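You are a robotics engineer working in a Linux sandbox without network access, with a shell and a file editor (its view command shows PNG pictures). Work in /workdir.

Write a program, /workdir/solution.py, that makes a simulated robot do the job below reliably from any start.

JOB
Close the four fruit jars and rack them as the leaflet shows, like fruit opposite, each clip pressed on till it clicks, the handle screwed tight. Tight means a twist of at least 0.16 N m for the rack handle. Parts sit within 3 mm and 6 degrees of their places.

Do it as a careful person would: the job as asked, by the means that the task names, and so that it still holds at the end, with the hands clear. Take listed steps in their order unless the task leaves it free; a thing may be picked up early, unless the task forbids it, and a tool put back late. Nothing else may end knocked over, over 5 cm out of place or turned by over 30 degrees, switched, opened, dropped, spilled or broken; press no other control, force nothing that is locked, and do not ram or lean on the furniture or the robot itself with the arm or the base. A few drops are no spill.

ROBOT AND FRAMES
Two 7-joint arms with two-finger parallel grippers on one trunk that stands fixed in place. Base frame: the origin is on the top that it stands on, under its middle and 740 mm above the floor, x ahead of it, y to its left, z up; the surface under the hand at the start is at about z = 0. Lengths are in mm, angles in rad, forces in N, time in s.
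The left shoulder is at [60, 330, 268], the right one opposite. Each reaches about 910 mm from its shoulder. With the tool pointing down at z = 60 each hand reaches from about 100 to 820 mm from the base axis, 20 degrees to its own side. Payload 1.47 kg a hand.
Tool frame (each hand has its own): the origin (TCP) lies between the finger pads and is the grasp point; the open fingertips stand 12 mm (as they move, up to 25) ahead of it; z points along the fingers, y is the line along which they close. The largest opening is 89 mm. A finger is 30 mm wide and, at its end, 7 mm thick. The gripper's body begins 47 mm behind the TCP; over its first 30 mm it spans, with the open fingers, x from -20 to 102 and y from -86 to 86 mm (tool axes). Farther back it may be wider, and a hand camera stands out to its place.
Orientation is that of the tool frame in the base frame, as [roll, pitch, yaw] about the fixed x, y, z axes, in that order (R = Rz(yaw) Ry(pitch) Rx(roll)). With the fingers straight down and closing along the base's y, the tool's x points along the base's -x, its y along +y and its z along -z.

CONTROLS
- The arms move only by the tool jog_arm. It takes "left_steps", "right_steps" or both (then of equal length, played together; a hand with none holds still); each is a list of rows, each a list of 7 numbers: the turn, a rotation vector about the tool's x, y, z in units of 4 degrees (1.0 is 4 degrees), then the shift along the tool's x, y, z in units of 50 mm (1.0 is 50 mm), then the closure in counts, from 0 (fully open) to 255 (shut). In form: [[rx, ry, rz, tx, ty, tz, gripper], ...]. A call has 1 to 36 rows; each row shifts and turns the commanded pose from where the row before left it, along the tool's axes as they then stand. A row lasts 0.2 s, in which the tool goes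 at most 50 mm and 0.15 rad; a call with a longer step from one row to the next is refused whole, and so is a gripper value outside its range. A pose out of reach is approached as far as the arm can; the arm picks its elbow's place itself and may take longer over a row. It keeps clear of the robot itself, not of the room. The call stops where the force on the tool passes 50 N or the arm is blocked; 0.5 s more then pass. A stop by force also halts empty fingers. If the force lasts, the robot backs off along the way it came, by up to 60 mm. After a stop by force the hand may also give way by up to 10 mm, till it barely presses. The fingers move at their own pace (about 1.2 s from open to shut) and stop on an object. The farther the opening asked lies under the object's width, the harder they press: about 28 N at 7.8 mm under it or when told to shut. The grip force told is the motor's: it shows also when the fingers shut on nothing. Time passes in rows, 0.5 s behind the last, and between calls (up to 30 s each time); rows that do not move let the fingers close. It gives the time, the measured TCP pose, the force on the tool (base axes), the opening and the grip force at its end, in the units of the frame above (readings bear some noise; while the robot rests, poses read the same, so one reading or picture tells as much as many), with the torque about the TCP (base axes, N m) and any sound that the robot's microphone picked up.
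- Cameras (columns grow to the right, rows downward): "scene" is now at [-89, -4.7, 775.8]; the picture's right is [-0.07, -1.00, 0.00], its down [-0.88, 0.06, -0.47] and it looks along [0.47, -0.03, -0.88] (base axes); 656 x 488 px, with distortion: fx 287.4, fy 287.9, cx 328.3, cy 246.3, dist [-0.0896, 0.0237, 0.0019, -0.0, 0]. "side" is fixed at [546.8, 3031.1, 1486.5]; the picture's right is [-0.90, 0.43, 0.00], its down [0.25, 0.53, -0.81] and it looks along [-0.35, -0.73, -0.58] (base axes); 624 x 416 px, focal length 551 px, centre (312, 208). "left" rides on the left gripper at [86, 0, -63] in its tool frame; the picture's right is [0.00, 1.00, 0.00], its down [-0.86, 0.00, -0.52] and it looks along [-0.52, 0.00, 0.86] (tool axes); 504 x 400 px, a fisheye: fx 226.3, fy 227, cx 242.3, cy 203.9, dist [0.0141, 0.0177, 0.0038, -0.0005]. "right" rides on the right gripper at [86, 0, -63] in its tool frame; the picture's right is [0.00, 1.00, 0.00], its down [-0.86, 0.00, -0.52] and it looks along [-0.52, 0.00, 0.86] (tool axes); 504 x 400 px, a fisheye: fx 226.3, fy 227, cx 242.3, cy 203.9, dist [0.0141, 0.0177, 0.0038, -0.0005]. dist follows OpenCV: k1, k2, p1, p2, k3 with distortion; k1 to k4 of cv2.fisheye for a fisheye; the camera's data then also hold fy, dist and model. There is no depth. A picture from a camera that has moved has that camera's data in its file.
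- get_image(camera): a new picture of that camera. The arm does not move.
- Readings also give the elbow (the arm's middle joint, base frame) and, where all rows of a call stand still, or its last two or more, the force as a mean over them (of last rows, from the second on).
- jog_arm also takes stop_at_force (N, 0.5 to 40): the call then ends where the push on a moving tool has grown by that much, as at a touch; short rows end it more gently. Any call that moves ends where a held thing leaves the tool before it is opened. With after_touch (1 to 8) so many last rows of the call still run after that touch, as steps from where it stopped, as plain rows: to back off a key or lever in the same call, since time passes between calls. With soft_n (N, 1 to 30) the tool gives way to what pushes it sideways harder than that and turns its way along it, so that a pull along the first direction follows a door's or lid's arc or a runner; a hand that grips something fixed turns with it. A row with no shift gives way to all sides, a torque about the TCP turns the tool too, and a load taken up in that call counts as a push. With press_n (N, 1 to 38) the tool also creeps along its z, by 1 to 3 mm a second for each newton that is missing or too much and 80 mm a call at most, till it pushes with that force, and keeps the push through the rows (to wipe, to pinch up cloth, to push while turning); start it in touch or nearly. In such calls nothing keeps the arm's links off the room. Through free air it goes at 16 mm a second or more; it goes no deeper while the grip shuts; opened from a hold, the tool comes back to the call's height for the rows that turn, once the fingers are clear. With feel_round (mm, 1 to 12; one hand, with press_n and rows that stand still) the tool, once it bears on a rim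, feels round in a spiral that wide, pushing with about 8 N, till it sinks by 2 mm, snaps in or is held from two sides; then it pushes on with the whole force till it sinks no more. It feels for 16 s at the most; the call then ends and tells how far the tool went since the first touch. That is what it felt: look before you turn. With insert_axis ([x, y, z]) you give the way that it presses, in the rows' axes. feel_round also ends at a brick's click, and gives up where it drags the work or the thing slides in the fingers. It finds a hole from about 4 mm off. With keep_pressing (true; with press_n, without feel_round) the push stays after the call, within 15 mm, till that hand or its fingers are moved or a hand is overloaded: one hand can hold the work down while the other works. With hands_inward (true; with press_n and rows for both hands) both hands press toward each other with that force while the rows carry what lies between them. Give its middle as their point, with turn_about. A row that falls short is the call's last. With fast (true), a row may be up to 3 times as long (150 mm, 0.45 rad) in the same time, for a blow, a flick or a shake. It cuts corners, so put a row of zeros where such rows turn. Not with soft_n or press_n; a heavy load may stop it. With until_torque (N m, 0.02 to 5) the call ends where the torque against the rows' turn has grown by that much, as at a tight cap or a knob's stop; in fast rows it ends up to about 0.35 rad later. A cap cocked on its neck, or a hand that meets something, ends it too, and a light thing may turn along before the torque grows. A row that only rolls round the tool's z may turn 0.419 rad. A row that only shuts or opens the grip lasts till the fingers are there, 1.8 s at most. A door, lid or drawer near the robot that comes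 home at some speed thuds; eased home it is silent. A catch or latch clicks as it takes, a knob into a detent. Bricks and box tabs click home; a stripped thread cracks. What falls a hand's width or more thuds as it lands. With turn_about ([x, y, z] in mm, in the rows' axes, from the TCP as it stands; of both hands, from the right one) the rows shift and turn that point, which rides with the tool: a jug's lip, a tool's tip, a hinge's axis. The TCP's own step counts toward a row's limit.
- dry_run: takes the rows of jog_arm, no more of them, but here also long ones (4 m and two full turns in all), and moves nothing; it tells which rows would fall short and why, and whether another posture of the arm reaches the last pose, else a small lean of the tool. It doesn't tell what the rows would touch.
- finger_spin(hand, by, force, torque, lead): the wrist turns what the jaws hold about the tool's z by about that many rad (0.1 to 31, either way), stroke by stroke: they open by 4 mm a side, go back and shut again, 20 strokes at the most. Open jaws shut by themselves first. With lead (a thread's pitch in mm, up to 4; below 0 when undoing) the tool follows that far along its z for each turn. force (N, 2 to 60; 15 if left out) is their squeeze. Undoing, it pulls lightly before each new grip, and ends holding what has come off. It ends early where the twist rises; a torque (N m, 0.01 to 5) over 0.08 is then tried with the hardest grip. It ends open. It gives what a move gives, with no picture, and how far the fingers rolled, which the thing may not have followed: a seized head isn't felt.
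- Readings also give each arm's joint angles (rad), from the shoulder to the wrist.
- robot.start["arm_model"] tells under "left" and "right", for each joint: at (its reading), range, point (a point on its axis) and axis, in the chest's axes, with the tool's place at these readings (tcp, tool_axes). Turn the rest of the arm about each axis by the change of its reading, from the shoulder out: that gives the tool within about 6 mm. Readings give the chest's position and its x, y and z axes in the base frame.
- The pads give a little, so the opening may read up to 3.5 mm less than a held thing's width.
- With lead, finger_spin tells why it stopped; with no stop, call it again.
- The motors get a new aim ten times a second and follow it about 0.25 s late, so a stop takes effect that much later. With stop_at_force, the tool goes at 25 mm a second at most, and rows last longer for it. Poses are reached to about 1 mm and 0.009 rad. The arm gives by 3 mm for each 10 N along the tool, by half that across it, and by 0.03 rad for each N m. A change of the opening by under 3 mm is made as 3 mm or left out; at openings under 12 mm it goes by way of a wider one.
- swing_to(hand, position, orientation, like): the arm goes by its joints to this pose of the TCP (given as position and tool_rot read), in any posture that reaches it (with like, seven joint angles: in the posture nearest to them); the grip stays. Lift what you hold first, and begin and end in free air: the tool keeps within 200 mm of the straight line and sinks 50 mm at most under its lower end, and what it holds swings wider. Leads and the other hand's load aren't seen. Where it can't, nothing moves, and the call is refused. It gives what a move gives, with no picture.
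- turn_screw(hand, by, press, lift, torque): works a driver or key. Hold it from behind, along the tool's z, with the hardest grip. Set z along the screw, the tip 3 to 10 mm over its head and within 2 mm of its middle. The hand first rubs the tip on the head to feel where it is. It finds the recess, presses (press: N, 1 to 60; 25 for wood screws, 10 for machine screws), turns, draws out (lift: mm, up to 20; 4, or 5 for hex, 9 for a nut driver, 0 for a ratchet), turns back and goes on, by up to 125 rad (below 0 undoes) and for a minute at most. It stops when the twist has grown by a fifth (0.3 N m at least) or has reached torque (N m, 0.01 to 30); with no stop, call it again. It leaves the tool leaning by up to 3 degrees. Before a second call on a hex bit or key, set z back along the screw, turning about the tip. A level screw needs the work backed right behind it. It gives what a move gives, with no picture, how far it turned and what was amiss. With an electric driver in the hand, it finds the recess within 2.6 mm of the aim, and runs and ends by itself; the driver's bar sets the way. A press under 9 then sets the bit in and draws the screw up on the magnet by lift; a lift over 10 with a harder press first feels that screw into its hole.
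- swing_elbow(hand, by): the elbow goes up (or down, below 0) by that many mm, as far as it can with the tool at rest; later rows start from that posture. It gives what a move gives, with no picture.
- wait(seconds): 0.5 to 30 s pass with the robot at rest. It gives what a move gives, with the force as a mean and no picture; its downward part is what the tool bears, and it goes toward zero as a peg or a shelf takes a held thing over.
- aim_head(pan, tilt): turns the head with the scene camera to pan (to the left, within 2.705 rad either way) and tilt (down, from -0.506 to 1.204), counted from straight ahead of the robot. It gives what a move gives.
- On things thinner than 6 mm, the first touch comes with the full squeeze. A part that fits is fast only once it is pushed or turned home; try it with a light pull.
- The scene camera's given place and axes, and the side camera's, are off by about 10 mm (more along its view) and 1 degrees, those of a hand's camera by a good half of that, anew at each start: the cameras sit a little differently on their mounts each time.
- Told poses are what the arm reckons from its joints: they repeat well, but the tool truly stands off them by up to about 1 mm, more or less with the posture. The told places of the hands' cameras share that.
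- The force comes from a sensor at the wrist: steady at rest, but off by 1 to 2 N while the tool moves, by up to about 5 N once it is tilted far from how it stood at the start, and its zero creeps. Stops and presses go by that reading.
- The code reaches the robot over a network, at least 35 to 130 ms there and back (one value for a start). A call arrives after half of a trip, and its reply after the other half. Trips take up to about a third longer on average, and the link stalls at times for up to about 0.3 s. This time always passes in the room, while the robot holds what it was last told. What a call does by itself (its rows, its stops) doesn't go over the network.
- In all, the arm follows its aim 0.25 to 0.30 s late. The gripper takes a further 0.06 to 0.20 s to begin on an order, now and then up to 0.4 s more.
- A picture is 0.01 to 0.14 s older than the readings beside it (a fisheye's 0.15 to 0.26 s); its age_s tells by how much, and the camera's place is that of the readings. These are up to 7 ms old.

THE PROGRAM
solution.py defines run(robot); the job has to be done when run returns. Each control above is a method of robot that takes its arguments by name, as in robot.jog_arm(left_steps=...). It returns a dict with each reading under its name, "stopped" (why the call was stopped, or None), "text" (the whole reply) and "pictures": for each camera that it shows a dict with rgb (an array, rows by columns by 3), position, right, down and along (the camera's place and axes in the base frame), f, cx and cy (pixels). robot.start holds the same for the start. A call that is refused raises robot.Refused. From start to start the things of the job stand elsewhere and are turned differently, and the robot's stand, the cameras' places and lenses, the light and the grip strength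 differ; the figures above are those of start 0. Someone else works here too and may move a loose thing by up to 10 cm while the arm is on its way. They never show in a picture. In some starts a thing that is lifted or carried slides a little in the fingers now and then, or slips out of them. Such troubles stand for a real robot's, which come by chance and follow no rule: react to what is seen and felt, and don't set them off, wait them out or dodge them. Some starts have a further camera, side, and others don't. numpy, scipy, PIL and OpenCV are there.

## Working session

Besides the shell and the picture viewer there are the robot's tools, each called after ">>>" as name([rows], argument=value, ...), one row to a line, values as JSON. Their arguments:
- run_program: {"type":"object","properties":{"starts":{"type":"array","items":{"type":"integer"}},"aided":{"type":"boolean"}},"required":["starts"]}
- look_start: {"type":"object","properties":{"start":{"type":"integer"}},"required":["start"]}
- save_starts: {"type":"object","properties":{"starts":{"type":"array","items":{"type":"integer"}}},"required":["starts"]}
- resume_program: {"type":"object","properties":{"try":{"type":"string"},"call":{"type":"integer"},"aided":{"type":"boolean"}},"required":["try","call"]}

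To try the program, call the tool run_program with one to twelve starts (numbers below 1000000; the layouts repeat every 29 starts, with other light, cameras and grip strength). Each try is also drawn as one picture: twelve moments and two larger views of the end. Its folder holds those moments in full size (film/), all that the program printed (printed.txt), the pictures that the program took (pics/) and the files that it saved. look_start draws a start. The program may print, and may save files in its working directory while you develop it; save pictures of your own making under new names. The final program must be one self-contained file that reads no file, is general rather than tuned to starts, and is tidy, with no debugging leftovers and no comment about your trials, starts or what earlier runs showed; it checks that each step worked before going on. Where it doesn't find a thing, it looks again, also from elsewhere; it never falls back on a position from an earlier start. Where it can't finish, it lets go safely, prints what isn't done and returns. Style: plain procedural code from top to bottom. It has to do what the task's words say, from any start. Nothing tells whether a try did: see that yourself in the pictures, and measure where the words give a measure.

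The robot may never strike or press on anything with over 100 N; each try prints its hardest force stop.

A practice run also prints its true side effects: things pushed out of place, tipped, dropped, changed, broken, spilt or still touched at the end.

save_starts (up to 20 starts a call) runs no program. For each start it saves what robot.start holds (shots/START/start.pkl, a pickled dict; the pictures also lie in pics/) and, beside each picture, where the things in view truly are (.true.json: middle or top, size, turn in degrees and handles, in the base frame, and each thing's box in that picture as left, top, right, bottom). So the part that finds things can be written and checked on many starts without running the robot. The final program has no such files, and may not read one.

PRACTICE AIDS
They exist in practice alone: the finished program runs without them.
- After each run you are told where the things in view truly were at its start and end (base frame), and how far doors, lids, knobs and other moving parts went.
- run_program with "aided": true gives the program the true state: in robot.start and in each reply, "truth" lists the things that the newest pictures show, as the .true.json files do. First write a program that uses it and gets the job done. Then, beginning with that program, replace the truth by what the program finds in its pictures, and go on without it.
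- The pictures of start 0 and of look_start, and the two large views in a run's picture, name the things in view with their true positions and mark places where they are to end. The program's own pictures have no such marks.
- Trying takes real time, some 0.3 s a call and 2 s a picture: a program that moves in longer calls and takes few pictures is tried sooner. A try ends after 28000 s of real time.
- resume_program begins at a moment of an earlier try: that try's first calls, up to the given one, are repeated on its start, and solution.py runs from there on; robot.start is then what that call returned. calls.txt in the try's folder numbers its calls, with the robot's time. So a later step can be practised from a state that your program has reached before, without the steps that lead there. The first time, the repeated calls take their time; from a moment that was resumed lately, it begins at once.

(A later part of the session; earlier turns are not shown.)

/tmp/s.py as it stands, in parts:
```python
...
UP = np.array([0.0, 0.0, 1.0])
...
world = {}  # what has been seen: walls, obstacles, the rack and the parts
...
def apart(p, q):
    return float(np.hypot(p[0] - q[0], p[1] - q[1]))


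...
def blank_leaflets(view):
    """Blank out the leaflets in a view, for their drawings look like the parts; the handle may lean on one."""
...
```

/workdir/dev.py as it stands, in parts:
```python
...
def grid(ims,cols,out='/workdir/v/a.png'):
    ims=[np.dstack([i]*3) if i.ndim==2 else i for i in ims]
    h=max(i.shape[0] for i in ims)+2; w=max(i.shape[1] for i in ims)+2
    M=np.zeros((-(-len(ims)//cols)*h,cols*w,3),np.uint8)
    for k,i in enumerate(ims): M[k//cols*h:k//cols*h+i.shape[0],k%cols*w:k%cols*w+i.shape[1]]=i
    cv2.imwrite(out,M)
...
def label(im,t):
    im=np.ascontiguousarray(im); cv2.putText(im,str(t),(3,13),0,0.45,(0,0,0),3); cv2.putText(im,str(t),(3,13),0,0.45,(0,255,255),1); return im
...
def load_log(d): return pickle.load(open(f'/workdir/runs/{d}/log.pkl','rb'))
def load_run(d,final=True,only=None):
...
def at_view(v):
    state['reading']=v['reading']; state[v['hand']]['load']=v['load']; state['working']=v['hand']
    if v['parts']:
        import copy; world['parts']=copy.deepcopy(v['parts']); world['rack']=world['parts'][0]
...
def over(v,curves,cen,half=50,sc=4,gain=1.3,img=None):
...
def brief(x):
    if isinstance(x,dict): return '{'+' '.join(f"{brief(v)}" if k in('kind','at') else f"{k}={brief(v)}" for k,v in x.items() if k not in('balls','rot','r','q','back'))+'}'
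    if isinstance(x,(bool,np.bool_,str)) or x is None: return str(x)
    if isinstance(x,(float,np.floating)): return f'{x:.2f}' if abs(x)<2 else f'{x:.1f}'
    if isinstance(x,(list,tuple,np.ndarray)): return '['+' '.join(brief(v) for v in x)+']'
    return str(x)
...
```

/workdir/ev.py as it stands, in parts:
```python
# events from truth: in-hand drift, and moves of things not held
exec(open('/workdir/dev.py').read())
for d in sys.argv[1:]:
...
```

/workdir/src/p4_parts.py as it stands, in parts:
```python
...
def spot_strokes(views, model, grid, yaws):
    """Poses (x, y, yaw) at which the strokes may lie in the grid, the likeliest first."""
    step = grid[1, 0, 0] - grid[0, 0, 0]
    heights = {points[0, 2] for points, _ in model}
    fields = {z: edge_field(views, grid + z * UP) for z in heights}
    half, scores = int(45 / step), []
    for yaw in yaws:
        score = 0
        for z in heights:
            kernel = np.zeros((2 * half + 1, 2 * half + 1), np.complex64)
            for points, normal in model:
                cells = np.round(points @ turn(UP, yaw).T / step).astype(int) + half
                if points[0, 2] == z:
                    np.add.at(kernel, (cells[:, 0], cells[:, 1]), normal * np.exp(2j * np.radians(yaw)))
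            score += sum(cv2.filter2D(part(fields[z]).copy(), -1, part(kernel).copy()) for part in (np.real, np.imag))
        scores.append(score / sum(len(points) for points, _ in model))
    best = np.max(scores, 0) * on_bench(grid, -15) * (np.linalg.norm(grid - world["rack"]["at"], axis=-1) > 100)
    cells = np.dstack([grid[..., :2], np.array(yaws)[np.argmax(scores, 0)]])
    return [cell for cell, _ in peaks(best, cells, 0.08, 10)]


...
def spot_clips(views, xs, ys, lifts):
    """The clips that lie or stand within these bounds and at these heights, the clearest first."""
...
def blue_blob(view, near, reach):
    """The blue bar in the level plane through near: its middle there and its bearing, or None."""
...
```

View /workdir/v/a.png

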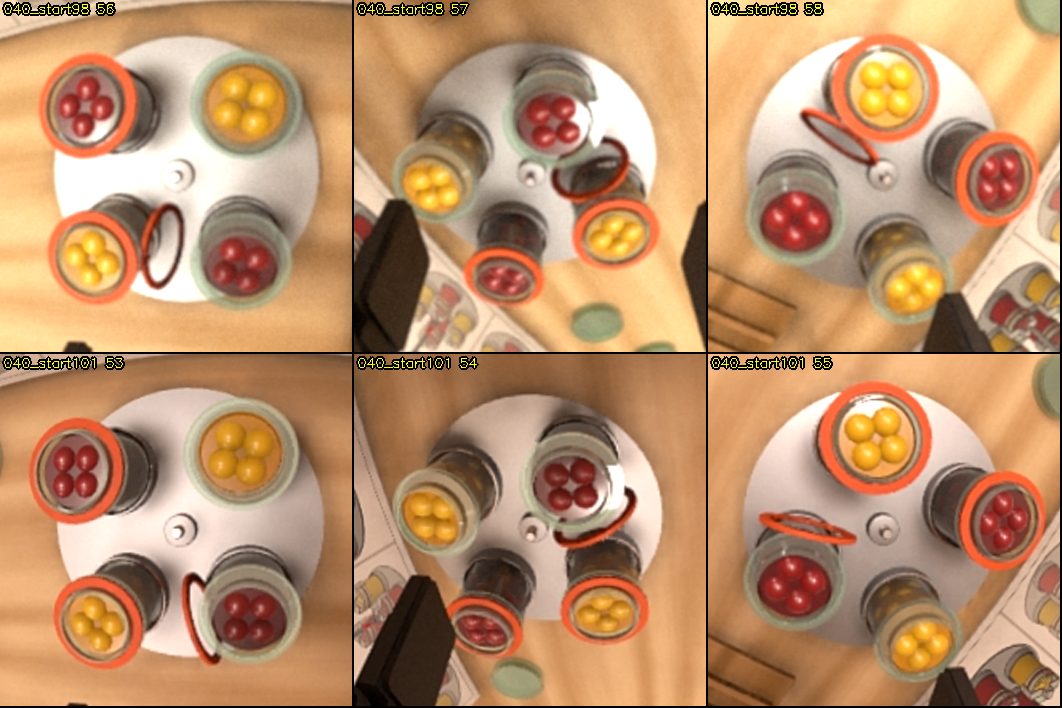

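```bash
cd /workdir && for s in 98 101; do grep take_stock runs/040_start$s/trace.txt | tail -1 | grep -o '{ring[^}]*}'; done; for s in 99 100 102 107; do echo "#### $s"; awk '/INJECT \(.handle/{f=1} f' runs/040_start$s/trace.txt | cut -c1-210 | head -9; done
```

```text
{ring [449.3 595.1 3.3] tilt: [0.0 0.0] s0.25}
{ring [447.5 593.5 4.7] tilt: [0.0 0.0] s0.26}
#### 99
1872 v128 INJECT ('handle', 16) [382.7, -304.1, 21.8]
1875 RETRY the handle has slipped out of the fingers
1894 v131 search_near ([381.2 -304.4 106.1] [{handle [382.2 -303.2 134.6] yaw: 148.34 np.True_ s1.0}]) [1.2s]
1894 v131 plan_pick (handle True (right {size: 18.4 opening: 44 cost: 1.27} tilt 0)) [0.1s]
1896 v132 see_again ({handle [382.2 -303.2 134.6] yaw: 148.34 np.True_ s1.0} -> None) [0.0s]
1909 v132 pick ({handle size: 18.4 opening: 44 [0.5 0.2 138.5]} 17.3) [0.2s]
1910 v134 see_rack (True {rack [376.6 -303.4 0.0] yaw: 0.8}) [0.3s]
1912 v135 see_rack (True {rack [376.8 -303.4 0.0] yaw: 0.71}) [0.3s]
1921 touch_down TROUBLE the handle finds nothing to rest on
#### 100
1508 v106 INJECT ('handle', 16) [355.0, -58.9, 21.8]
1511 RETRY the handle has slipped out of the fingers
   ~ 1515.5 left [0.97, -0.01, 0.0, 2.02, -0.17, 1.03, 1.04] [0.8, -0.01, 0.17, 2.02, -0.17, 1.04, 1.04]
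   ~ 1520.2 left [0.87, 0.01, 0.0, 1.99, 0.19, 1.09, -1.31] [0.72, 0.02, 0.15, 1.98, 0.18, 1.09, -1.31]
   ~ 1524.8 left [0.9, 0.08, 0.05, 1.89, -0.02, 1.25, 1.18] [0.78, 0.08, 0.17, 1.89, -0.03, 1.25, 1.19]
   ~ 1527.0 left [1.0, 0.1, 0.0, 1.84, -0.12, 1.33, 2.43] [0.85, 0.11, 0.16, 1.84, -0.14, 1.33, 2.44]
1527 v109 search_near ([355.4 -58.8 106.6] [{handle [354.4 -58.3 134.6] yaw: 89.15 np.True_ s1.0}]) [1.0s]
1527 v109 plan_pick (handle True (left {size: 18.4 opening: 44 cost: 1.25} tilt 0)) [0.1s]
   ~ 1529.6 left [0.92, 0.06, 0.0, 1.98, -0.0, 1.1, 2.48] [0.8, 0.07, 0.13, 1.97, -0.01, 1.11, 2.49]
#### 102
2374 v223 INJECT ('handle', 16) [341.9, -199.4, 21.8]
2377 RETRY the handle has slipped out of the fingers
2396 v226 search_near ([341.6 -201.1 107.2] [{handle [341.8 -200.1 134.6] yaw: 173.15 np.True_ s1.0}]) [1.1s]
2396 v226 plan_pick (handle True (right {size: 18.4 opening: 44 cost: 1.34} tilt 0)) [0.1s]
2400 v227 see_again ({handle [341.8 -200.1 134.6] yaw: 173.15 np.True_ s1.0} -> None) [0.0s]
2413 v227 pick ({handle size: 18.4 opening: 44 [-0.6 0.3 138.1]} 16.0) [0.2s]
2414 v229 see_rack (True {rack [334.6 -202.1 0.0] yaw: 3.72}) [0.3s]
2416 v230 see_rack (True {rack [334.7 -202.2 0.0] yaw: 3.72}) [0.3s]
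2424 touch_down TROUBLE the handle finds nothing to rest on
#### 107
1626 v138 INJECT ('handle', 16) [386.1, -211.1, 21.8]
1630 RETRY the handle has slipped out of the fingers
1658 v141 search_near ([384.9 -212.1 106.3] [{handle [386.5 -210.7 134.6] yaw: 69.07 np.True_ s1.0}]) [1.1s]
1658 v141 plan_pick (handle True (right {size: 18.4 opening: 44 cost: 1.3} tilt 0)) [0.1s]
1662 v142 see_again ({handle [386.5 -210.7 134.6] yaw: 69.07 np.True_ s1.0} -> None) [0.0s]
1676 v142 pick ({handle size: 18.4 opening: 44 [-0.3 -0.5 139.5]} 17.5) [0.2s]
1679 v144 see_rack (True {rack [385.9 -210.7 0.0] yaw: 1.44}) [0.3s]
1687 touch_down TROUBLE the handle finds nothing to rest on
1687 RETRY the handle finds nothing to rest on
```

```bash
cd /workdir && python - <<'E'
exec(open('dev.py').read())
import re
ims=[]
for s in (99,100,102,103,104,106,107,108):
    d=f'040_start{s}'; tr=open(f'runs/{d}/trace.txt').read()
    n0=int(re.search(r"v(\d+) INJECT \('handle",tr)[1])
    V=load_run(d,True,lambda n,e:n==n0+1)
    for v in V:
        at_view(v); ims.append(label(over(v,[],world['rack']['at']+60*UP,half=130,sc=1.1,gain=1.1),f"{d} {v['n']}"))
grid(ims,4)
E
```

```text
(no output)
```

View /workdir/v/a.png

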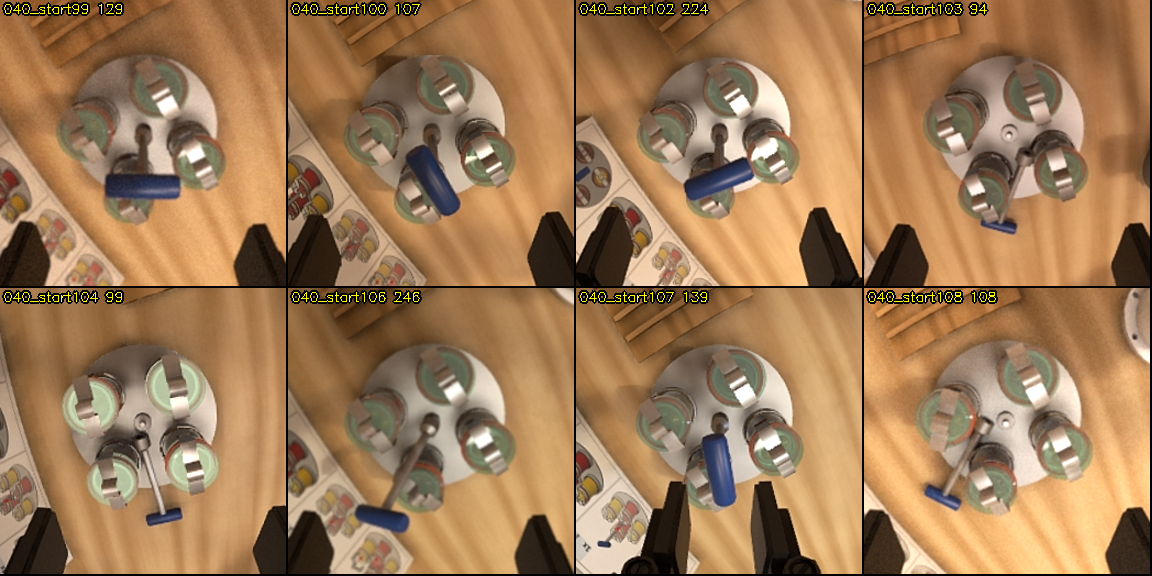

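```bash
cd /workdir && for s in 106; do echo "#### $s"; awk '/INJECT \(.handle/{f=1} f' runs/040_start$s/trace.txt | grep -v '^   ~' | cut -c1-170 | head -48; grep '^   !' runs/040_start$s/trace.txt | grep -v snap | cut -c1-200; done; echo; grep -v '^   ~' runs/040_start99/trace.txt | tail -22 | cut -c1-170
```

```text
#### 106
3006 v245 INJECT ('handle', 16) [344.8, -235.7, 21.8]
3010 RETRY the handle has slipped out of the fingers
3027 v248 search_near ([347.9 -233.8 107.2] [{handle [411.9 -205.2 134.6] yaw: 155.3 np.True_ s1.0}]) [1.1s]
3027 v248 plan_pick (handle True (right {size: 18.4 opening: 44 cost: 1.32} tilt 0)) [0.1s]
3030 v249 see_again ({handle [411.9 -205.2 134.6] yaw: 155.3 np.True_ s1.0} -> {handle [411.4 -205.7 134.6] yaw: 160.53 np.True_ s1.0}) [0.0s]
3040 pick TROUBLE the handle isn't between the fingers
3040 RETRY the handle isn't between the fingers
3061 v252 search_near ([411.4 -205.7 134.6] [{handle [413.2 -206.5 134.6] yaw: 170.97 np.True_ s1.0}]) [1.1s]
3061 v252 plan_pick (handle True (right {size: 18.4 opening: 44 cost: 4.42} tilt 0)) [0.2s]
3066 v253 see_again ({handle [413.2 -206.5 134.6] yaw: 170.97 np.True_ s1.0} -> {handle [411.6 -205.7 134.6] yaw: 162.39 np.True_ s1.0}) [0.0s]
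3077 pick TROUBLE the handle isn't between the fingers
3077 RETRY the handle isn't between the fingers
3094 v256 search_near ([411.6 -205.7 134.6] [{handle [418.4 -208.5 134.6] yaw: 164.12 np.True_ s1.0}]) [1.2s]
3094 v256 plan_pick (handle True (right {size: 18.4 opening: 44 cost: 9.32} tilt 0)) [0.2s]
3097 v257 see_again ({handle [418.4 -208.5 134.6] yaw: 164.12 np.True_ s1.0} -> None) [0.0s]
3109 v257 pick ({handle size: 18.4 opening: 44 [0.4 2.8 138.8]} 18.9) [0.2s]
3112 v259 see_rack (True {rack [343.5 -235.4 0.0] yaw: 3.75}) [0.3s]
3119 touch_down TROUBLE the handle finds nothing to rest on
3119 RETRY the handle finds nothing to rest on
3135 v260 touch_down ([260.0 -60.0 0.0] high -12.7) [0.0s]
3140 v260 plan_pick (handle True (right {size: 18.4 opening: 44 cost: 0.87} tilt 0)) [0.1s]
3142 v261 see_again ({handle [259.8 -60.2 134.6] yaw: -180.0 np.True_} -> None) [0.0s]
3142 pick TROUBLE the handle isn't where it was
3142 RETRY the handle isn't where it was
3158 v264 search_near ([259.8 -60.2 134.6] []) [0.8s]
3204 v272 see_rack (True {rack [343.6 -234.2 0.0] yaw: 3.65}) [0.7s]
3204 v272 take_stock [{rack [343.6 -234.2 0.0] yaw: 3.65} {board [303.1 -468.6 0.0] yaw: 0.19} {handle [314.8 -56.5 34.4] yaw: 84.93 np.False_ s0.46}] [4.2s]
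3204 v272 plan_pick (handle True (right {size: 10 opening: 22 cost: 1.75} tilt 26)) [0.6s]
3214 v273 see_again ({handle [314.8 -56.5 34.4] yaw: 84.93 np.False_ s0.46} -> None) [0.0s]
3214 pick TROUBLE the handle isn't where it was
3214 RETRY the handle isn't where it was
3228 v276 search_near ([314.8 -56.5 34.4] []) [0.9s]
3272 v284 see_rack (True {rack [343.9 -233.5 0.0] yaw: 3.51}) [0.8s]
3272 v284 take_stock [{rack [343.9 -233.5 0.0] yaw: 3.51} {board [303.1 -468.6 0.0] yaw: 0.19} {handle [315.2 -57.6 32.4] yaw: 84.83 np.False_ s0.46}] [4.5s]
3272 v284 plan_pick (handle True (right {size: 10 opening: 22 cost: 1.77} tilt 26)) [0.7s]
3282 v285 see_again ({handle [315.2 -57.6 32.4] yaw: 84.83 np.False_ s0.46} -> None) [0.0s]
3282 pick TROUBLE the handle isn't where it was
3282 RETRY the handle isn't where it was
3297 v288 search_near ([315.2 -57.6 32.4] []) [1.0s]
3341 v296 see_rack (True {rack [343.9 -233.7 0.0] yaw: 3.51}) [0.9s]
3341 v296 take_stock [{rack [343.9 -233.7 0.0] yaw: 3.51} {board [303.1 -468.6 0.0] yaw: 0.19} {handle [314.7 -59.6 32.0] yaw: 84.95 np.False_ s0.45}] [4.4s]
3341 v296 plan_pick (handle True (right {size: 10 opening: 22 cost: 1.79} tilt 25)) [0.6s]
3351 v297 see_again ({handle [314.7 -59.6 32.0] yaw: 84.95 np.False_ s0.45} -> None) [0.0s]
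3351 pick TROUBLE the handle isn't where it was
3351 RETRY the handle isn't where it was
3365 v300 search_near ([314.7 -59.6 32.0] []) [0.8s]
3411 v308 see_rack (True {rack [343.7 -233.4 0.0] yaw: 3.41}) [0.8s]
3411 v308 take_stock [{rack [343.7 -233.4 0.0] yaw: 3.41} {board [303.1 -468.6 0.0] yaw: 0.19} {handle [314.8 -56.9 33.9] yaw: 85.33 np.False_ s0.48}] [4.3s]
   ! 1642.9 traced/shift_part/pick/grip None stopped in row 1 (right hand): the force on the tool passed its limit at 50 N (the readings are from after the

2096 v157 search_near ([477.0 -127.0 10.0] []) [1.0s]
2096 v157 take_stock [{rack [375.6 -303.8 0.0] yaw: 0.71} {board [353.3 -522.9 0.0] yaw: -0.18}] [6.8s]
2171 v171 see_rack (True {rack [375.2 -303.7 0.0] yaw: 0.85}) [0.9s]
2171 v171 take_stock [{rack [375.2 -303.7 0.0] yaw: 0.85} {board [353.3 -522.9 0.0] yaw: -0.18} {handle [473.7 -122.6 30.2] yaw: 64.58 np.False_ s0.4}] [7.6s]
2171 v171 plan_pick (handle True (right {size: 10 opening: 22 cost: 2.65} tilt 16)) [0.7s]
2189 v172 see_again ({handle [473.7 -122.6 30.2] yaw: 64.58 np.False_ s0.4} -> None) [0.0s]
2189 pick TROUBLE the handle isn't where it was
2189 RETRY the handle isn't where it was
2207 v175 search_near ([473.7 -122.6 30.2] []) [1.0s]
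2254 v183 see_rack (True {rack [374.8 -304.3 0.0] yaw: 0.85}) [0.8s]
2275 v186 search_near ([474.0 -121.0 25.0] []) [1.0s]
2292 v189 search_near ([477.0 -127.0 10.0] []) [1.1s]
2292 v189 take_stock [{rack [374.8 -304.3 0.0] yaw: 0.85} {board [353.3 -522.9 0.0] yaw: -0.18}] [6.5s]
2368 v203 see_rack (True {rack [375.1 -303.6 0.0] yaw: 0.85}) [0.9s]
2368 v203 take_stock [{rack [375.1 -303.6 0.0] yaw: 0.85} {board [353.3 -522.9 0.0] yaw: -0.18} {handle [473.7 -116.5 35.6] yaw: 65.06 np.False_ s0.38}] [7.3s]
2368 v203 plan_pick (handle True (right {size: 10 opening: 22 cost: 2.83} tilt 15)) [0.7s]
2385 v204 see_again ({handle [473.7 -116.5 35.6] yaw: 65.06 np.False_ s0.38} -> None) [0.0s]
2385 pick TROUBLE the handle isn't where it was
2385 RETRY the handle isn't where it was
== ck23 2385.4 stand_down [4, 4, 4, 4]
== ck24 2385.4 recover [4, 4, 4, 4]
real 2826 cpu 168
```

```bash
cd /workdir && python - <<'E'
exec(open('dev.py').read())
ims=[]
for s,ns,c in ((106,(261,262,263,273),(315,-57,20)),(99,(172,173,174,184),(474,-122,20))):
    d=f'040_start{s}'
    V=load_run(d,True,lambda n,e:n in ns)
    for v in V:
        at_view(v); b=blue_blob(v,np.array(c,float),70); print(s,v['n'],b and brief(b), [ (t['name'],t['centre'],t.get('size')) for t in v['truth'] if 'handle' in t['name']])
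        im=over(v,[],c,half=95,sc=1.5,gain=1.1); ims.append(label(im,f"{d} {v['n']}"))
grid(ims,4)
E
```

```text
106 261 None []
106 262 None []
106 263 None []
106 273 None []
99 172 None []
99 173 None []
99 174 None []
99 184 None []
```

View /workdir/v/a.png

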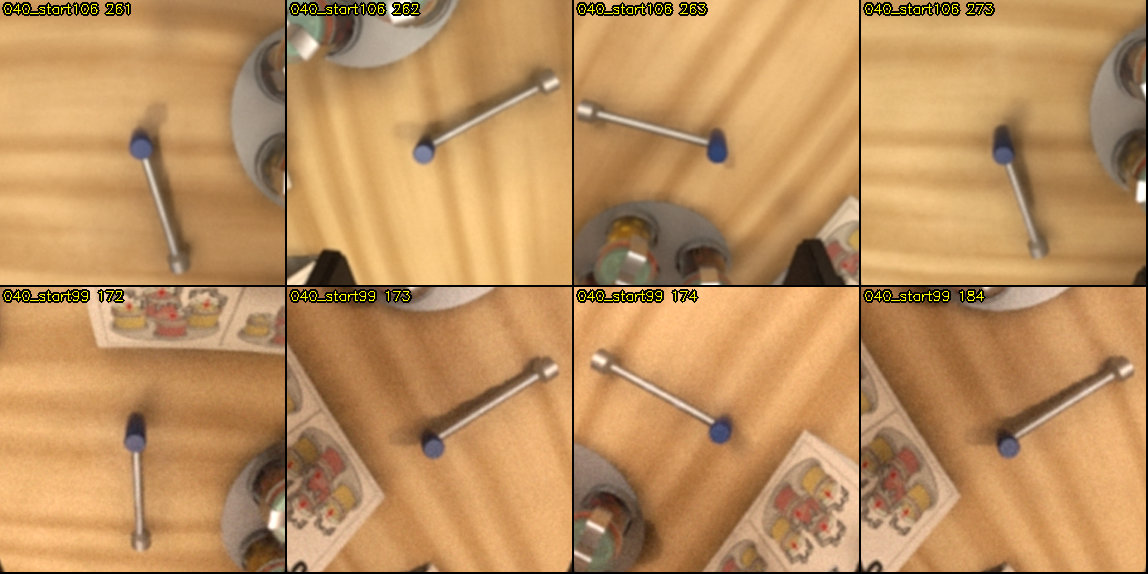

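```bash
cd /workdir && echo "## 97"; awk '/INJECT \(.clip/{f=1} f' runs/040_start97/trace.txt | grep -E 'INJECT|RETRY|search_near|see_again|pick \(|touch_down|press' | grep -v plan_pick | cut -c1-200 | head -24; grep -n INJECT runs/040_start97/trace.txt;  echo "## 108"; awk '/INJECT \(.clip/{f=1} f' runs/040_start108/trace.txt | grep -E 'INJECT|RETRY|search_near|see_again|pick \(|touch_down|press' | grep -v plan_pick | cut -c1-200 | head -14; grep -n INJECT runs/040_start105/trace.txt
```

```text
## 97
1072 v89 INJECT ('clip', 12) [435.2, -250.2, 59.4]
1075 RETRY the clip has slipped out of the fingers
1091 v92 search_near ([432.1 -248.8 144.4] [{clip [161.5 -576.0 0.0] yaw: 109.61 False s0.62} {clip [584.4 -588.9 0.0] yaw: 151.39 False s0.59} {clip [503.3 -287.1 0.0] yaw: 90.77 False s0.56} {clip [
1104 v93 see_again ({clip [433.6 -250.1 59.4] yaw: 89.28 True s0.65} -> {clip [433.5 -249.6 59.4] yaw: 89.47 True s0.48}) [0.0s]
1116 v93 pick ({clip size: 14.8 opening: 28 [0.0 0.0 54.0]} 15.2) [0.2s]
1125 v93 touch_down ([380.0 -100.0 0.0] high 3.56) [0.0s]
1131 v94 see_again ({clip [380.2 -100.2 0.0] yaw: 119.34 np.True_} -> {clip [379.4 -99.9 0.0] yaw: 119.62 np.True_ s0.46}) [0.0s]
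1144 v94 pick ({clip size: 14.8 opening: 28 [0.0 0.0 54.0]} 14.8) [0.2s]
1154 v95 touch_down ([433.2 -249.7 59.4] high 0.96) [0.0s]
   ! 1161.0 traced/add_clip/press_home/shift/glide snap 
1162 v95 press_home (21.6 [434.4 -250.3 113.1]) [0.1s]
1174 v96 see_again ({clip [161.5 -576.0 0.0] yaw: 109.61 False s0.62} -> {clip [163.0 -576.5 0.0] yaw: 112.32 False s0.5}) [0.0s]
1187 v96 pick ({clip size: 64.4 opening: 78 [-12.0 0.1 27.8]} 64.7) [0.2s]
1198 RETRY the clip has slipped out of the fingers
1214 v99 search_near ([188.3 85.9 247.2] [{clip [584.4 -588.9 0.0] yaw: 151.39 False s0.59} {clip [503.3 -287.1 0.0] yaw: 90.77 False s0.56} {clip [149.1 61.2 0.0] yaw: 307.42 False s0.53}]) [7.4s]
1226 v100 see_again ({clip [149.1 61.2 0.0] yaw: 307.42 False s0.53} -> {clip [147.7 60.5 0.0] yaw: 305.14 False s0.43}) [0.0s]
1239 v100 pick ({clip size: 64.4 opening: 78 [-11.6 0.5 27.8]} 64.7) [0.2s]
1255 v100 touch_down ([380.0 -100.0 0.0] high 0.79) [0.0s]
1264 v101 see_again ({clip [380.1 -100.5 0.0] yaw: -150.08 np.True_} -> {clip [381.0 -99.2 0.0] yaw: -149.88 np.True_ s0.45}) [0.0s]
1276 v101 pick ({clip size: 14.8 opening: 28 [0.0 0.0 54.0]} 14.8) [0.4s]
1278 v101 INJECT ('clip', 13) [346.1, -247.0, 59.4]
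1282 RETRY the clip has slipped out of the fingers
1298 v104 search_near ([344.2 -243.7 144.2] [{clip [584.4 -588.9 0.0] yaw: 151.39 False s0.59} {clip [503.3 -287.1 0.0] yaw: 90.77 False s0.56} {clip [320.5 -99.0 0.0] yaw: 279.0 False s0.62}]) [7.3s]
1310 v105 see_again ({clip [320.5 -99.0 0.0] yaw: 279.0 False s0.62} -> {clip [320.4 -98.5 0.0] yaw: 276.53 False s0.53}) [0.0s]
14:197 v33 INJECT ('jar', 0) [433.6, -244.9, 8.0]
62:499 v53 INJECT ('ring', 5) [346.6, -246.8, 77.0]
161:1072 v89 INJECT ('clip', 12) [435.2, -250.2, 59.4]
195:1278 v101 INJECT ('clip', 13) [346.1, -247.0, 59.4]
220:1455 v109 INJECT ('clip', 14) [342.9, -335.0, 59.4]
## 108
865 v84 INJECT ('clip', 12) [358.5, -272.5, 59.4]
868 RETRY the clip has slipped out of the fingers
883 v87 search_near ([355.3 -270.0 144.4] [{clip [153.2 -555.4 0.0] yaw: 117.24 False s0.61} {clip [488.5 -673.7 0.0] yaw: 49.8 False s0.52} {clip [547.4 -548.1 0.0] yaw: 260.28 False s0.47} {clip [35
897 v88 see_again ({clip [353.2 -271.3 59.4] yaw: 89.81 True s0.41} -> {clip [354.9 -271.8 59.4] yaw: 89.18 True s0.8}) [0.0s]
910 v88 pick ({clip size: 14.8 opening: 28 [0.0 0.0 54.0]} 14.9) [0.2s]
921 v88 touch_down ([320.0 -120.0 0.0] high 1.16) [0.0s]
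928 v89 see_again ({clip [319.8 -120.1 0.0] yaw: 119.91 np.True_} -> {clip [319.3 -121.3 0.0] yaw: 119.91 np.True_ s0.49}) [0.0s]
940 v89 pick ({clip size: 14.8 opening: 28 [0.0 0.0 54.0]} 14.9) [0.2s]
951 v90 touch_down ([358.5 -272.2 59.4] high 0.86) [0.0s]
   ! 956.1 traced/add_clip/press_home/shift/glide snap 
957 v90 press_home (16.9 [359.4 -272.3 113.0]) [0.1s]
968 v91 see_again ({clip [547.4 -548.1 0.0] yaw: 260.28 False s0.47} -> {clip [546.8 -551.4 0.0] yaw: 262.39 False s0.53}) [0.0s]
981 v91 pick ({clip size: 13.5 opening: 26 [-0.1 34.9 22.1]} 15.2) [0.4s]
1000 v91 touch_down ([328.0 -141.6 8.0] high 0.0) [0.0s]
15:177 v30 INJECT ('jar', 0) [433.4, -46.6, 8.0]
68:429 v53 INJECT ('ring', 6) [344.6, -132.9, 77.0]
156:912 v82 INJECT ('clip', 13) [345.2, -46.2, 59.4]
```

```bash
cd /workdir && sed -n 196,260p runs/040_start97/trace.txt | grep -E 'INJECT|RETRY|search_near|see_again|pick \(|touch_down|press' | grep -v plan_pick | sed 's/search_near.*\({clip[^}]*}\)\])/search_near last \1/' | cut -c1-170 | sed -n 8,24p; python - <<'E'
exec(open('dev.py').read())
ims=[]
for s,ns in ((97,(102,103,110,111)),(105,(82,83,84)),(108,(100,))):
    d=f'040_start{s}'
    V=load_run(d,True,lambda n,e:n in ns)
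    for v in V:
        at_view(v); im=over(v,[],world['rack']['at']+40*UP,half=110,sc=1.3,gain=1.1); ims.append(label(im,f"{d} {v['n']}"))
grid(ims,4)
L=load_log('040_start108'); last=None
for c in L['calls']:
    for t in c['truth'] or []:
        if t['name']=='spring clip' and apart(t['centre'],(357,-360))<8 and t['centre'][2]>70:
            k=round(t.get('turn',t.get('turned',0)) if 'turn' in t or 'turned' in t else 0)
            if last is None: print(t)
            if k!=last: print(c['reading']['time'],c['tag'][-50:],k)
            last=k
E
```

```text
1372 v107 touch_down ([344.0 -247.6 59.4] high 0.76) [0.0s]
   ! 1379.3 traced/add_clip/press_home/shift/glide snap 
1380 v107 press_home (23.5 [344.4 -246.7 113.1]) [0.1s]
1394 v108 see_again ({clip [584.4 -588.9 0.0] yaw: 151.39 False s0.59} -> {clip [584.0 -589.0 0.0] yaw: 153.19 False s0.52}) [0.0s]
1407 v108 pick ({clip size: 64.4 opening: 78 [-14.7 -0.0 24.2]} 64.4) [0.4s]
1427 v108 touch_down ([380.0 -100.0 0.0] high 1.04) [0.1s]
1438 v109 see_again ({clip [379.5 -99.2 0.0] yaw: -150.24 np.True_} -> {clip [380.2 -98.8 0.0] yaw: -150.82 np.True_ s0.46}) [0.0s]
1450 v109 pick ({clip size: 14.8 opening: 28 [0.0 0.0 54.0]} 14.8) [0.4s]
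1455 v109 INJECT ('clip', 14) [342.9, -335.0, 59.4]
1459 RETRY the clip has slipped out of the fingers
1475 v112 search_near last {clip [334.9 -335.3 59.4] yaw: 91.01 True s0.61} [7.3s]
1488 v113 see_again ({clip [334.9 -335.3 59.4] yaw: 91.01 True s0.61} -> {clip [335.4 -335.9 59.4] yaw: 91.49 True s0.7}) [0.0s]
1500 v113 pick ({clip size: 14.8 opening: 28 [0.0 0.0 54.0]} 14.8) [0.2s]
1510 v113 touch_down ([380.0 -100.0 0.0] high 1.16) [0.0s]
1516 v114 see_again ({clip [380.0 -100.0 0.0] yaw: 121.11 np.True_} -> {clip [379.1 -99.9 0.0] yaw: 120.92 np.True_ s0.48}) [0.0s]
1529 v114 pick ({clip size: 14.8 opening: 28 [0.0 0.0 54.0]} 14.8) [0.2s]
1543 v115 touch_down ([342.9 -335.5 59.4] high 0.76) [0.1s]
{'name': 'spring clip', 'centre': [354.0, -360.0, 161.0], 'size': [64.0, 16.0, 42.0], 'yaw': 87.0, 'tilt': 0, 'foot_top_z': [140.0, 182.0]}
1231.1 ip/bring_to_rack/carry_to/carry_to/hover_at/travel 0
```

View /workdir/v/a.png

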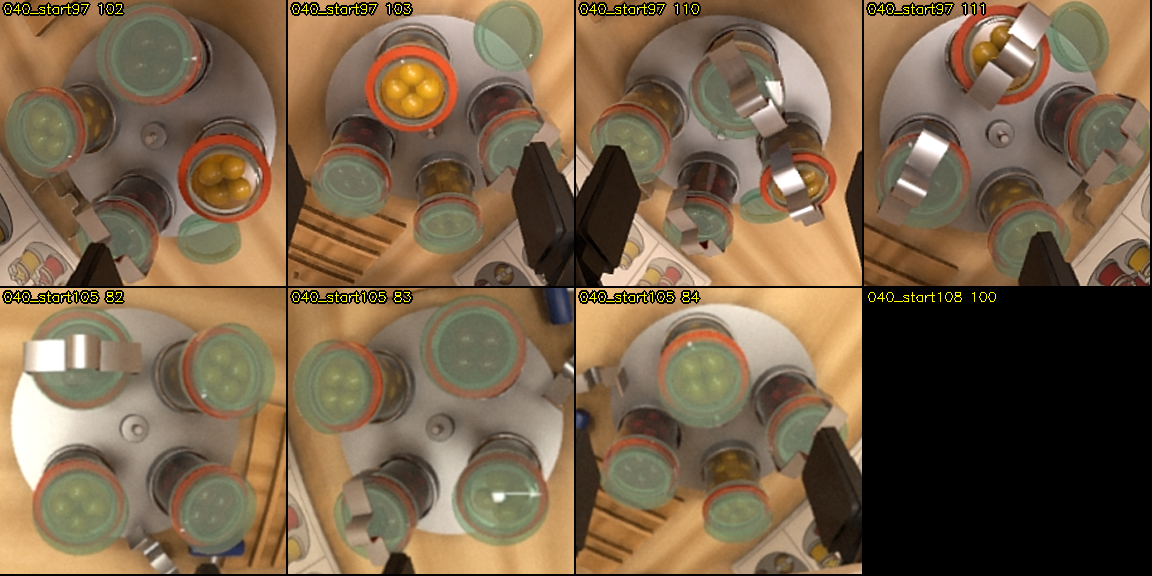

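```bash
cd /workdir && python - <<'E'
exec(open('dev.py').read())
L=load_log('040_start108'); last=None
for c in L['calls']:
    for t in c['truth'] or []:
        if t['name']=='spring clip' and apart(t['centre'],(357,-360))<8 and 70<t['centre'][2]<100:
            k=round(t['yaw'])
            if last is None or abs(k-last)>2: print(c['reading']['time'],c['tag'][-60:],k,t['centre'],c['reading']['right_force']); last=k
L=load_log('040_start105')
print([t for t in L['log'][83]['truth'] if t['name']=='spring clip'])
L=load_log('040_start106')
for c in L['calls']:
    if 1625<c['reading']['time']<1650: print(c['reading']['time'],c['tag'][-30:],c['reading']['right_position'],c['reading']['right_force'],c['reading']['right_grip_width'])
for c in L['calls']:
    if 1625<c['reading']['time']<1643 and c['truth']: T=c['truth']
print([(t['name'][:6],t['centre'],t['tilt']) for t in T if apart(t['centre'],(347,-234))<130])
E
awk '$1>1560 && $1<1700' runs/040_start106/trace.txt | grep -v '^   ~' | grep -v '^==' | cut -c1-200 | head -14;  awk '/INJECT \(.handle/{f=1} f' runs/040_start108/trace.txt | grep -v '^   ~' | cut -c1-170 | head -16
```

```text
1238.9 traced/add_clip/<genexpr>/touch_down/feel/shift/glide 88 [354.0, -360.0, 80.0] [0.3, 0.9, -0.3]
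1372.4 traced/add_handle/start_handle/bring_to_rack/carry_to/grip 42 [357.0, -360.0, 79.0] [0.2, 0.4, -0.4]
[{'name': 'spring clip', 'centre': [434.0, -46.0, 79.0], 'size': [64.0, 16.0, 42.0], 'yaw': 90.0, 'tilt': 0, 'foot_top_z': [58.0, 100.0]}, {'name': 'spring clip', 'centre': [469.0, -485.0, 8.0], 'size': [64.0, 16.0, 42.0], 'yaw': 42.0, 'tilt': 90, 'foot_top_z': [0.0, 16.0]}, {'name': 'spring clip', 'centre': [480.0, -398.0, 8.0], 'size': [64.0, 16.0, 42.0], 'yaw': -175.0, 'tilt': 90, 'foot_top_z': [0.0, 16.0]}]
1562 v168 touch_down ([380.0 -40.0 0.0] high 0.4) [0.0s]
1566 v168 plan_pick (cherry False (right {size: 56.8 opening: 76 cost: 3.65} tilt 0)) [0.9s]
1570 v169 see_again ({cherry [303.5 -281.2 8.0] top: ring} -> {cherry [303.9 -281.7 8.0] top: ring s0.64}) [0.0s]
1580 v169 pick ({cherry size: 56.8 opening: 76 [-0.2 0.2 56.7]} 57.5) [0.2s]
1594 v169 touch_down ([300.0 40.0 0.0] high -0.1) [0.0s]
1597 v169 plan_pick (plum False (right {size: 56.8 opening: 76 cost: 3.48} tilt 0)) [0.8s]
1602 v170 see_again ({plum [297.3 -193.4 8.0] top: ring} -> {plum [297.6 -193.7 8.0] top: ring s0.69}) [0.0s]
1614 v170 pick ({plum size: 56.8 opening: 76 [0.1 -0.6 57.1]} 57.1) [0.2s]
1625 v170 touch_down ([420.0 60.0 0.0] high 0.8) [0.0s]
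1629 v170 plan_pick (plum False (right {size: 56.8 opening: 76 cost: 3.52} tilt 0)) [0.7s]
1635 v171 see_again ({plum [391.3 -275.0 8.0] top: plum} -> {plum [391.6 -275.2 8.0] top: plum s0.66}) [0.0s]
1645 v171 pick ({plum size: 56.8 opening: 76 [0.4 1.3 57.9]} 58.4) [0.2s]
1655 v171 touch_down ([440.0 -100.0 0.0] high 6.2) [0.0s]
1676 v174 search_near ([344.3 -234.2 0.0] [{ring [438.6 -106.3 0.0] tilt: [0.0 0.0] s0.28}]) [2.7s]
1370 v107 INJECT ('handle', 16) [313.1, -315.0, 21.8]
1374 RETRY the handle has slipped out of the fingers
1393 v110 search_near ([316.6 -316.8 106.8] [{handle [447.0 -264.5 12.4] yaw: 119.12 np.False_ s0.24}]) [1.2s]
1393 v110 plan_pick (handle True (right {size: 10 opening: 22 cost: 5.92} tilt 30)) [1.7s]
1401 v111 see_again ({handle [447.0 -264.5 12.4] yaw: 119.12 np.False_ s0.24} -> {handle [447.0 -264.5 12.4] yaw: 119.12 np.False_ s0.24}) [0.0s]
1414 pick TROUBLE the handle isn't between the fingers
1414 RETRY the handle isn't between the fingers
1432 v114 search_near ([447.0 -264.5 12.4] [{handle [448.1 -263.7 11.1] yaw: 119.17 np.False_ s0.31}]) [1.2s]
1432 v114 plan_pick (handle True (right {size: 10 opening: 22 cost: 9.16} tilt 34)) [0.9s]
1443 v115 see_again ({handle [448.1 -263.7 11.1] yaw: 119.17 np.False_ s0.31} -> {handle [448.1 -263.7 11.1] yaw: 119.17 np.False_ s0.31}) [0.0s]
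1457 v115 pick ({handle size: 10 opening: 22 [76.8 1.7 68.9]} 9.9) [0.2s]
1471 v115 touch_down ([320.0 -120.0 0.0] high -1.11) [0.0s]
1476 v115 plan_pick (handle True (right {size: 18.4 opening: 44 cost: 1.51} tilt 0)) [0.1s]
1482 v116 see_again ({handle [320.0 -119.8 134.6] yaw: -30.19 np.True_} -> None) [0.0s]
1482 pick TROUBLE the handle isn't where it was
1482 RETRY the handle isn't where it wasTraceback (most recent call last):
  File "<stdin>", line 12, in <module>
KeyError: 'time'
```

```bash
cd /workdir && python - <<'E'
import re,glob,collections,numpy as np
S=collections.defaultdict(list)
for f in glob.glob('runs/03[6-9]_*/trace.txt')+glob.glob('runs/040_*/trace.txt'):
    l=[l for l in open(f) if ' take_stock ' in l][:1]
    for m in re.finditer(r'\{(\w+) \[([^\]]*)\][^}]* s([\d.]+)\}',l[0] if l else ''): S[m[1]].append((float(m[3]),f[5:17],m[2]))
for k,v in S.items(): v.sort(); print(k,len(v),v[:4],np.median([x[0] for x in v]))
E
python - <<'E'
exec(open('/workdir/dev.py').read())
V=load_run('040_start105',True,lambda n,e:82<=n<85); at_view(V[-1]); V=[blank_leaflets(v) for v in V]
R=world['rack']['at'].copy(); print(R)
src=open('/workdir/src/p4_parts.py').read().replace(' * (np.linalg.norm(grid - world["rack"]["at"], axis=-1) > 100)','')
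exec(src)
for c in spot_clips(V,(R[0]-170,R[0]+170),(R[1]-170,R[1]+170),(0,8,16))[:8]: print(brief(c),round(apart(c['at'],R)))
grid([over(v,[],R+(-100,0,10),half=60,sc=3,gain=1.1) for v in V],3)
E
```

```text
cherry 119 [(0.36, '038_start37/', '110.6 70.4 0.0'), (0.43, '038_start36/', '182.9 232.8 0.0'), (0.45, '036_start36/', '182.2 233.2 0.0'), (0.49, '038_start44/', '295.1 -44.6 0.0')] 0.63
plum 120 [(0.35, '038_start37/', '302.9 181.0 0.0'), (0.36, '038_start37/', '349.1 310.5 0.0'), (0.44, '036_start57/', '17.5 160.4 0.0'), (0.51, '036_start33/', '290.9 -23.6 0.0')] 0.72
lid 240 [(0.48, '038_start37/', '264.2 340.9 0.0'), (0.5, '038_start37/', '427.6 198.1 0.0'), (0.51, '038_start37/', '394.8 116.5 0.0'), (0.52, '038_start37/', '439.2 332.7 0.0')] 0.82
ring 240 [(0.45, '036_start31/', '270.5 -562.6 0.0'), (0.47, '036_start31/', '273.0 -476.0 14.7'), (0.48, '036_start31/', '360.6 -569.0 15.7'), (0.49, '036_start31/', '362.9 -479.3 15.7')] 0.7
handle 57 [(0.47, '037_start77/', '245.2 -253.8 15.2'), (0.48, '039_start86/', '223.8 -404.1 17.8'), (0.49, '038_start77/', '243.9 -252.8 14.5'), (0.49, '040_start99/', '326.7 -612.4 20.5')] 0.64
[389.24640149 -90.16493673   0.        ]
{clip [279.9 -118.7 8.0] yaw=40.2 standing=True score=0.28} 113
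{clip [278.0 -209.3 16.0] yaw=269.8 standing=False score=0.22} 163
{clip [288.6 -176.8 0.00] yaw=85.6 standing=True score=0.20} 133
{clip [248.3 -177.5 16.0] yaw=3.4 standing=False score=0.19} 166
{clip [276.8 -146.3 8.0] yaw=285.4 standing=False score=0.19} 126
{clip [303.7 -210.9 8.0] yaw=165.4 standing=False score=0.19} 148
{clip [376.1 -230.4 8.0] yaw=176.8 standing=True score=0.17} 141
{clip [414.3 -229.1 8.0] yaw=266.8 standing=False score=0.15} 141
```

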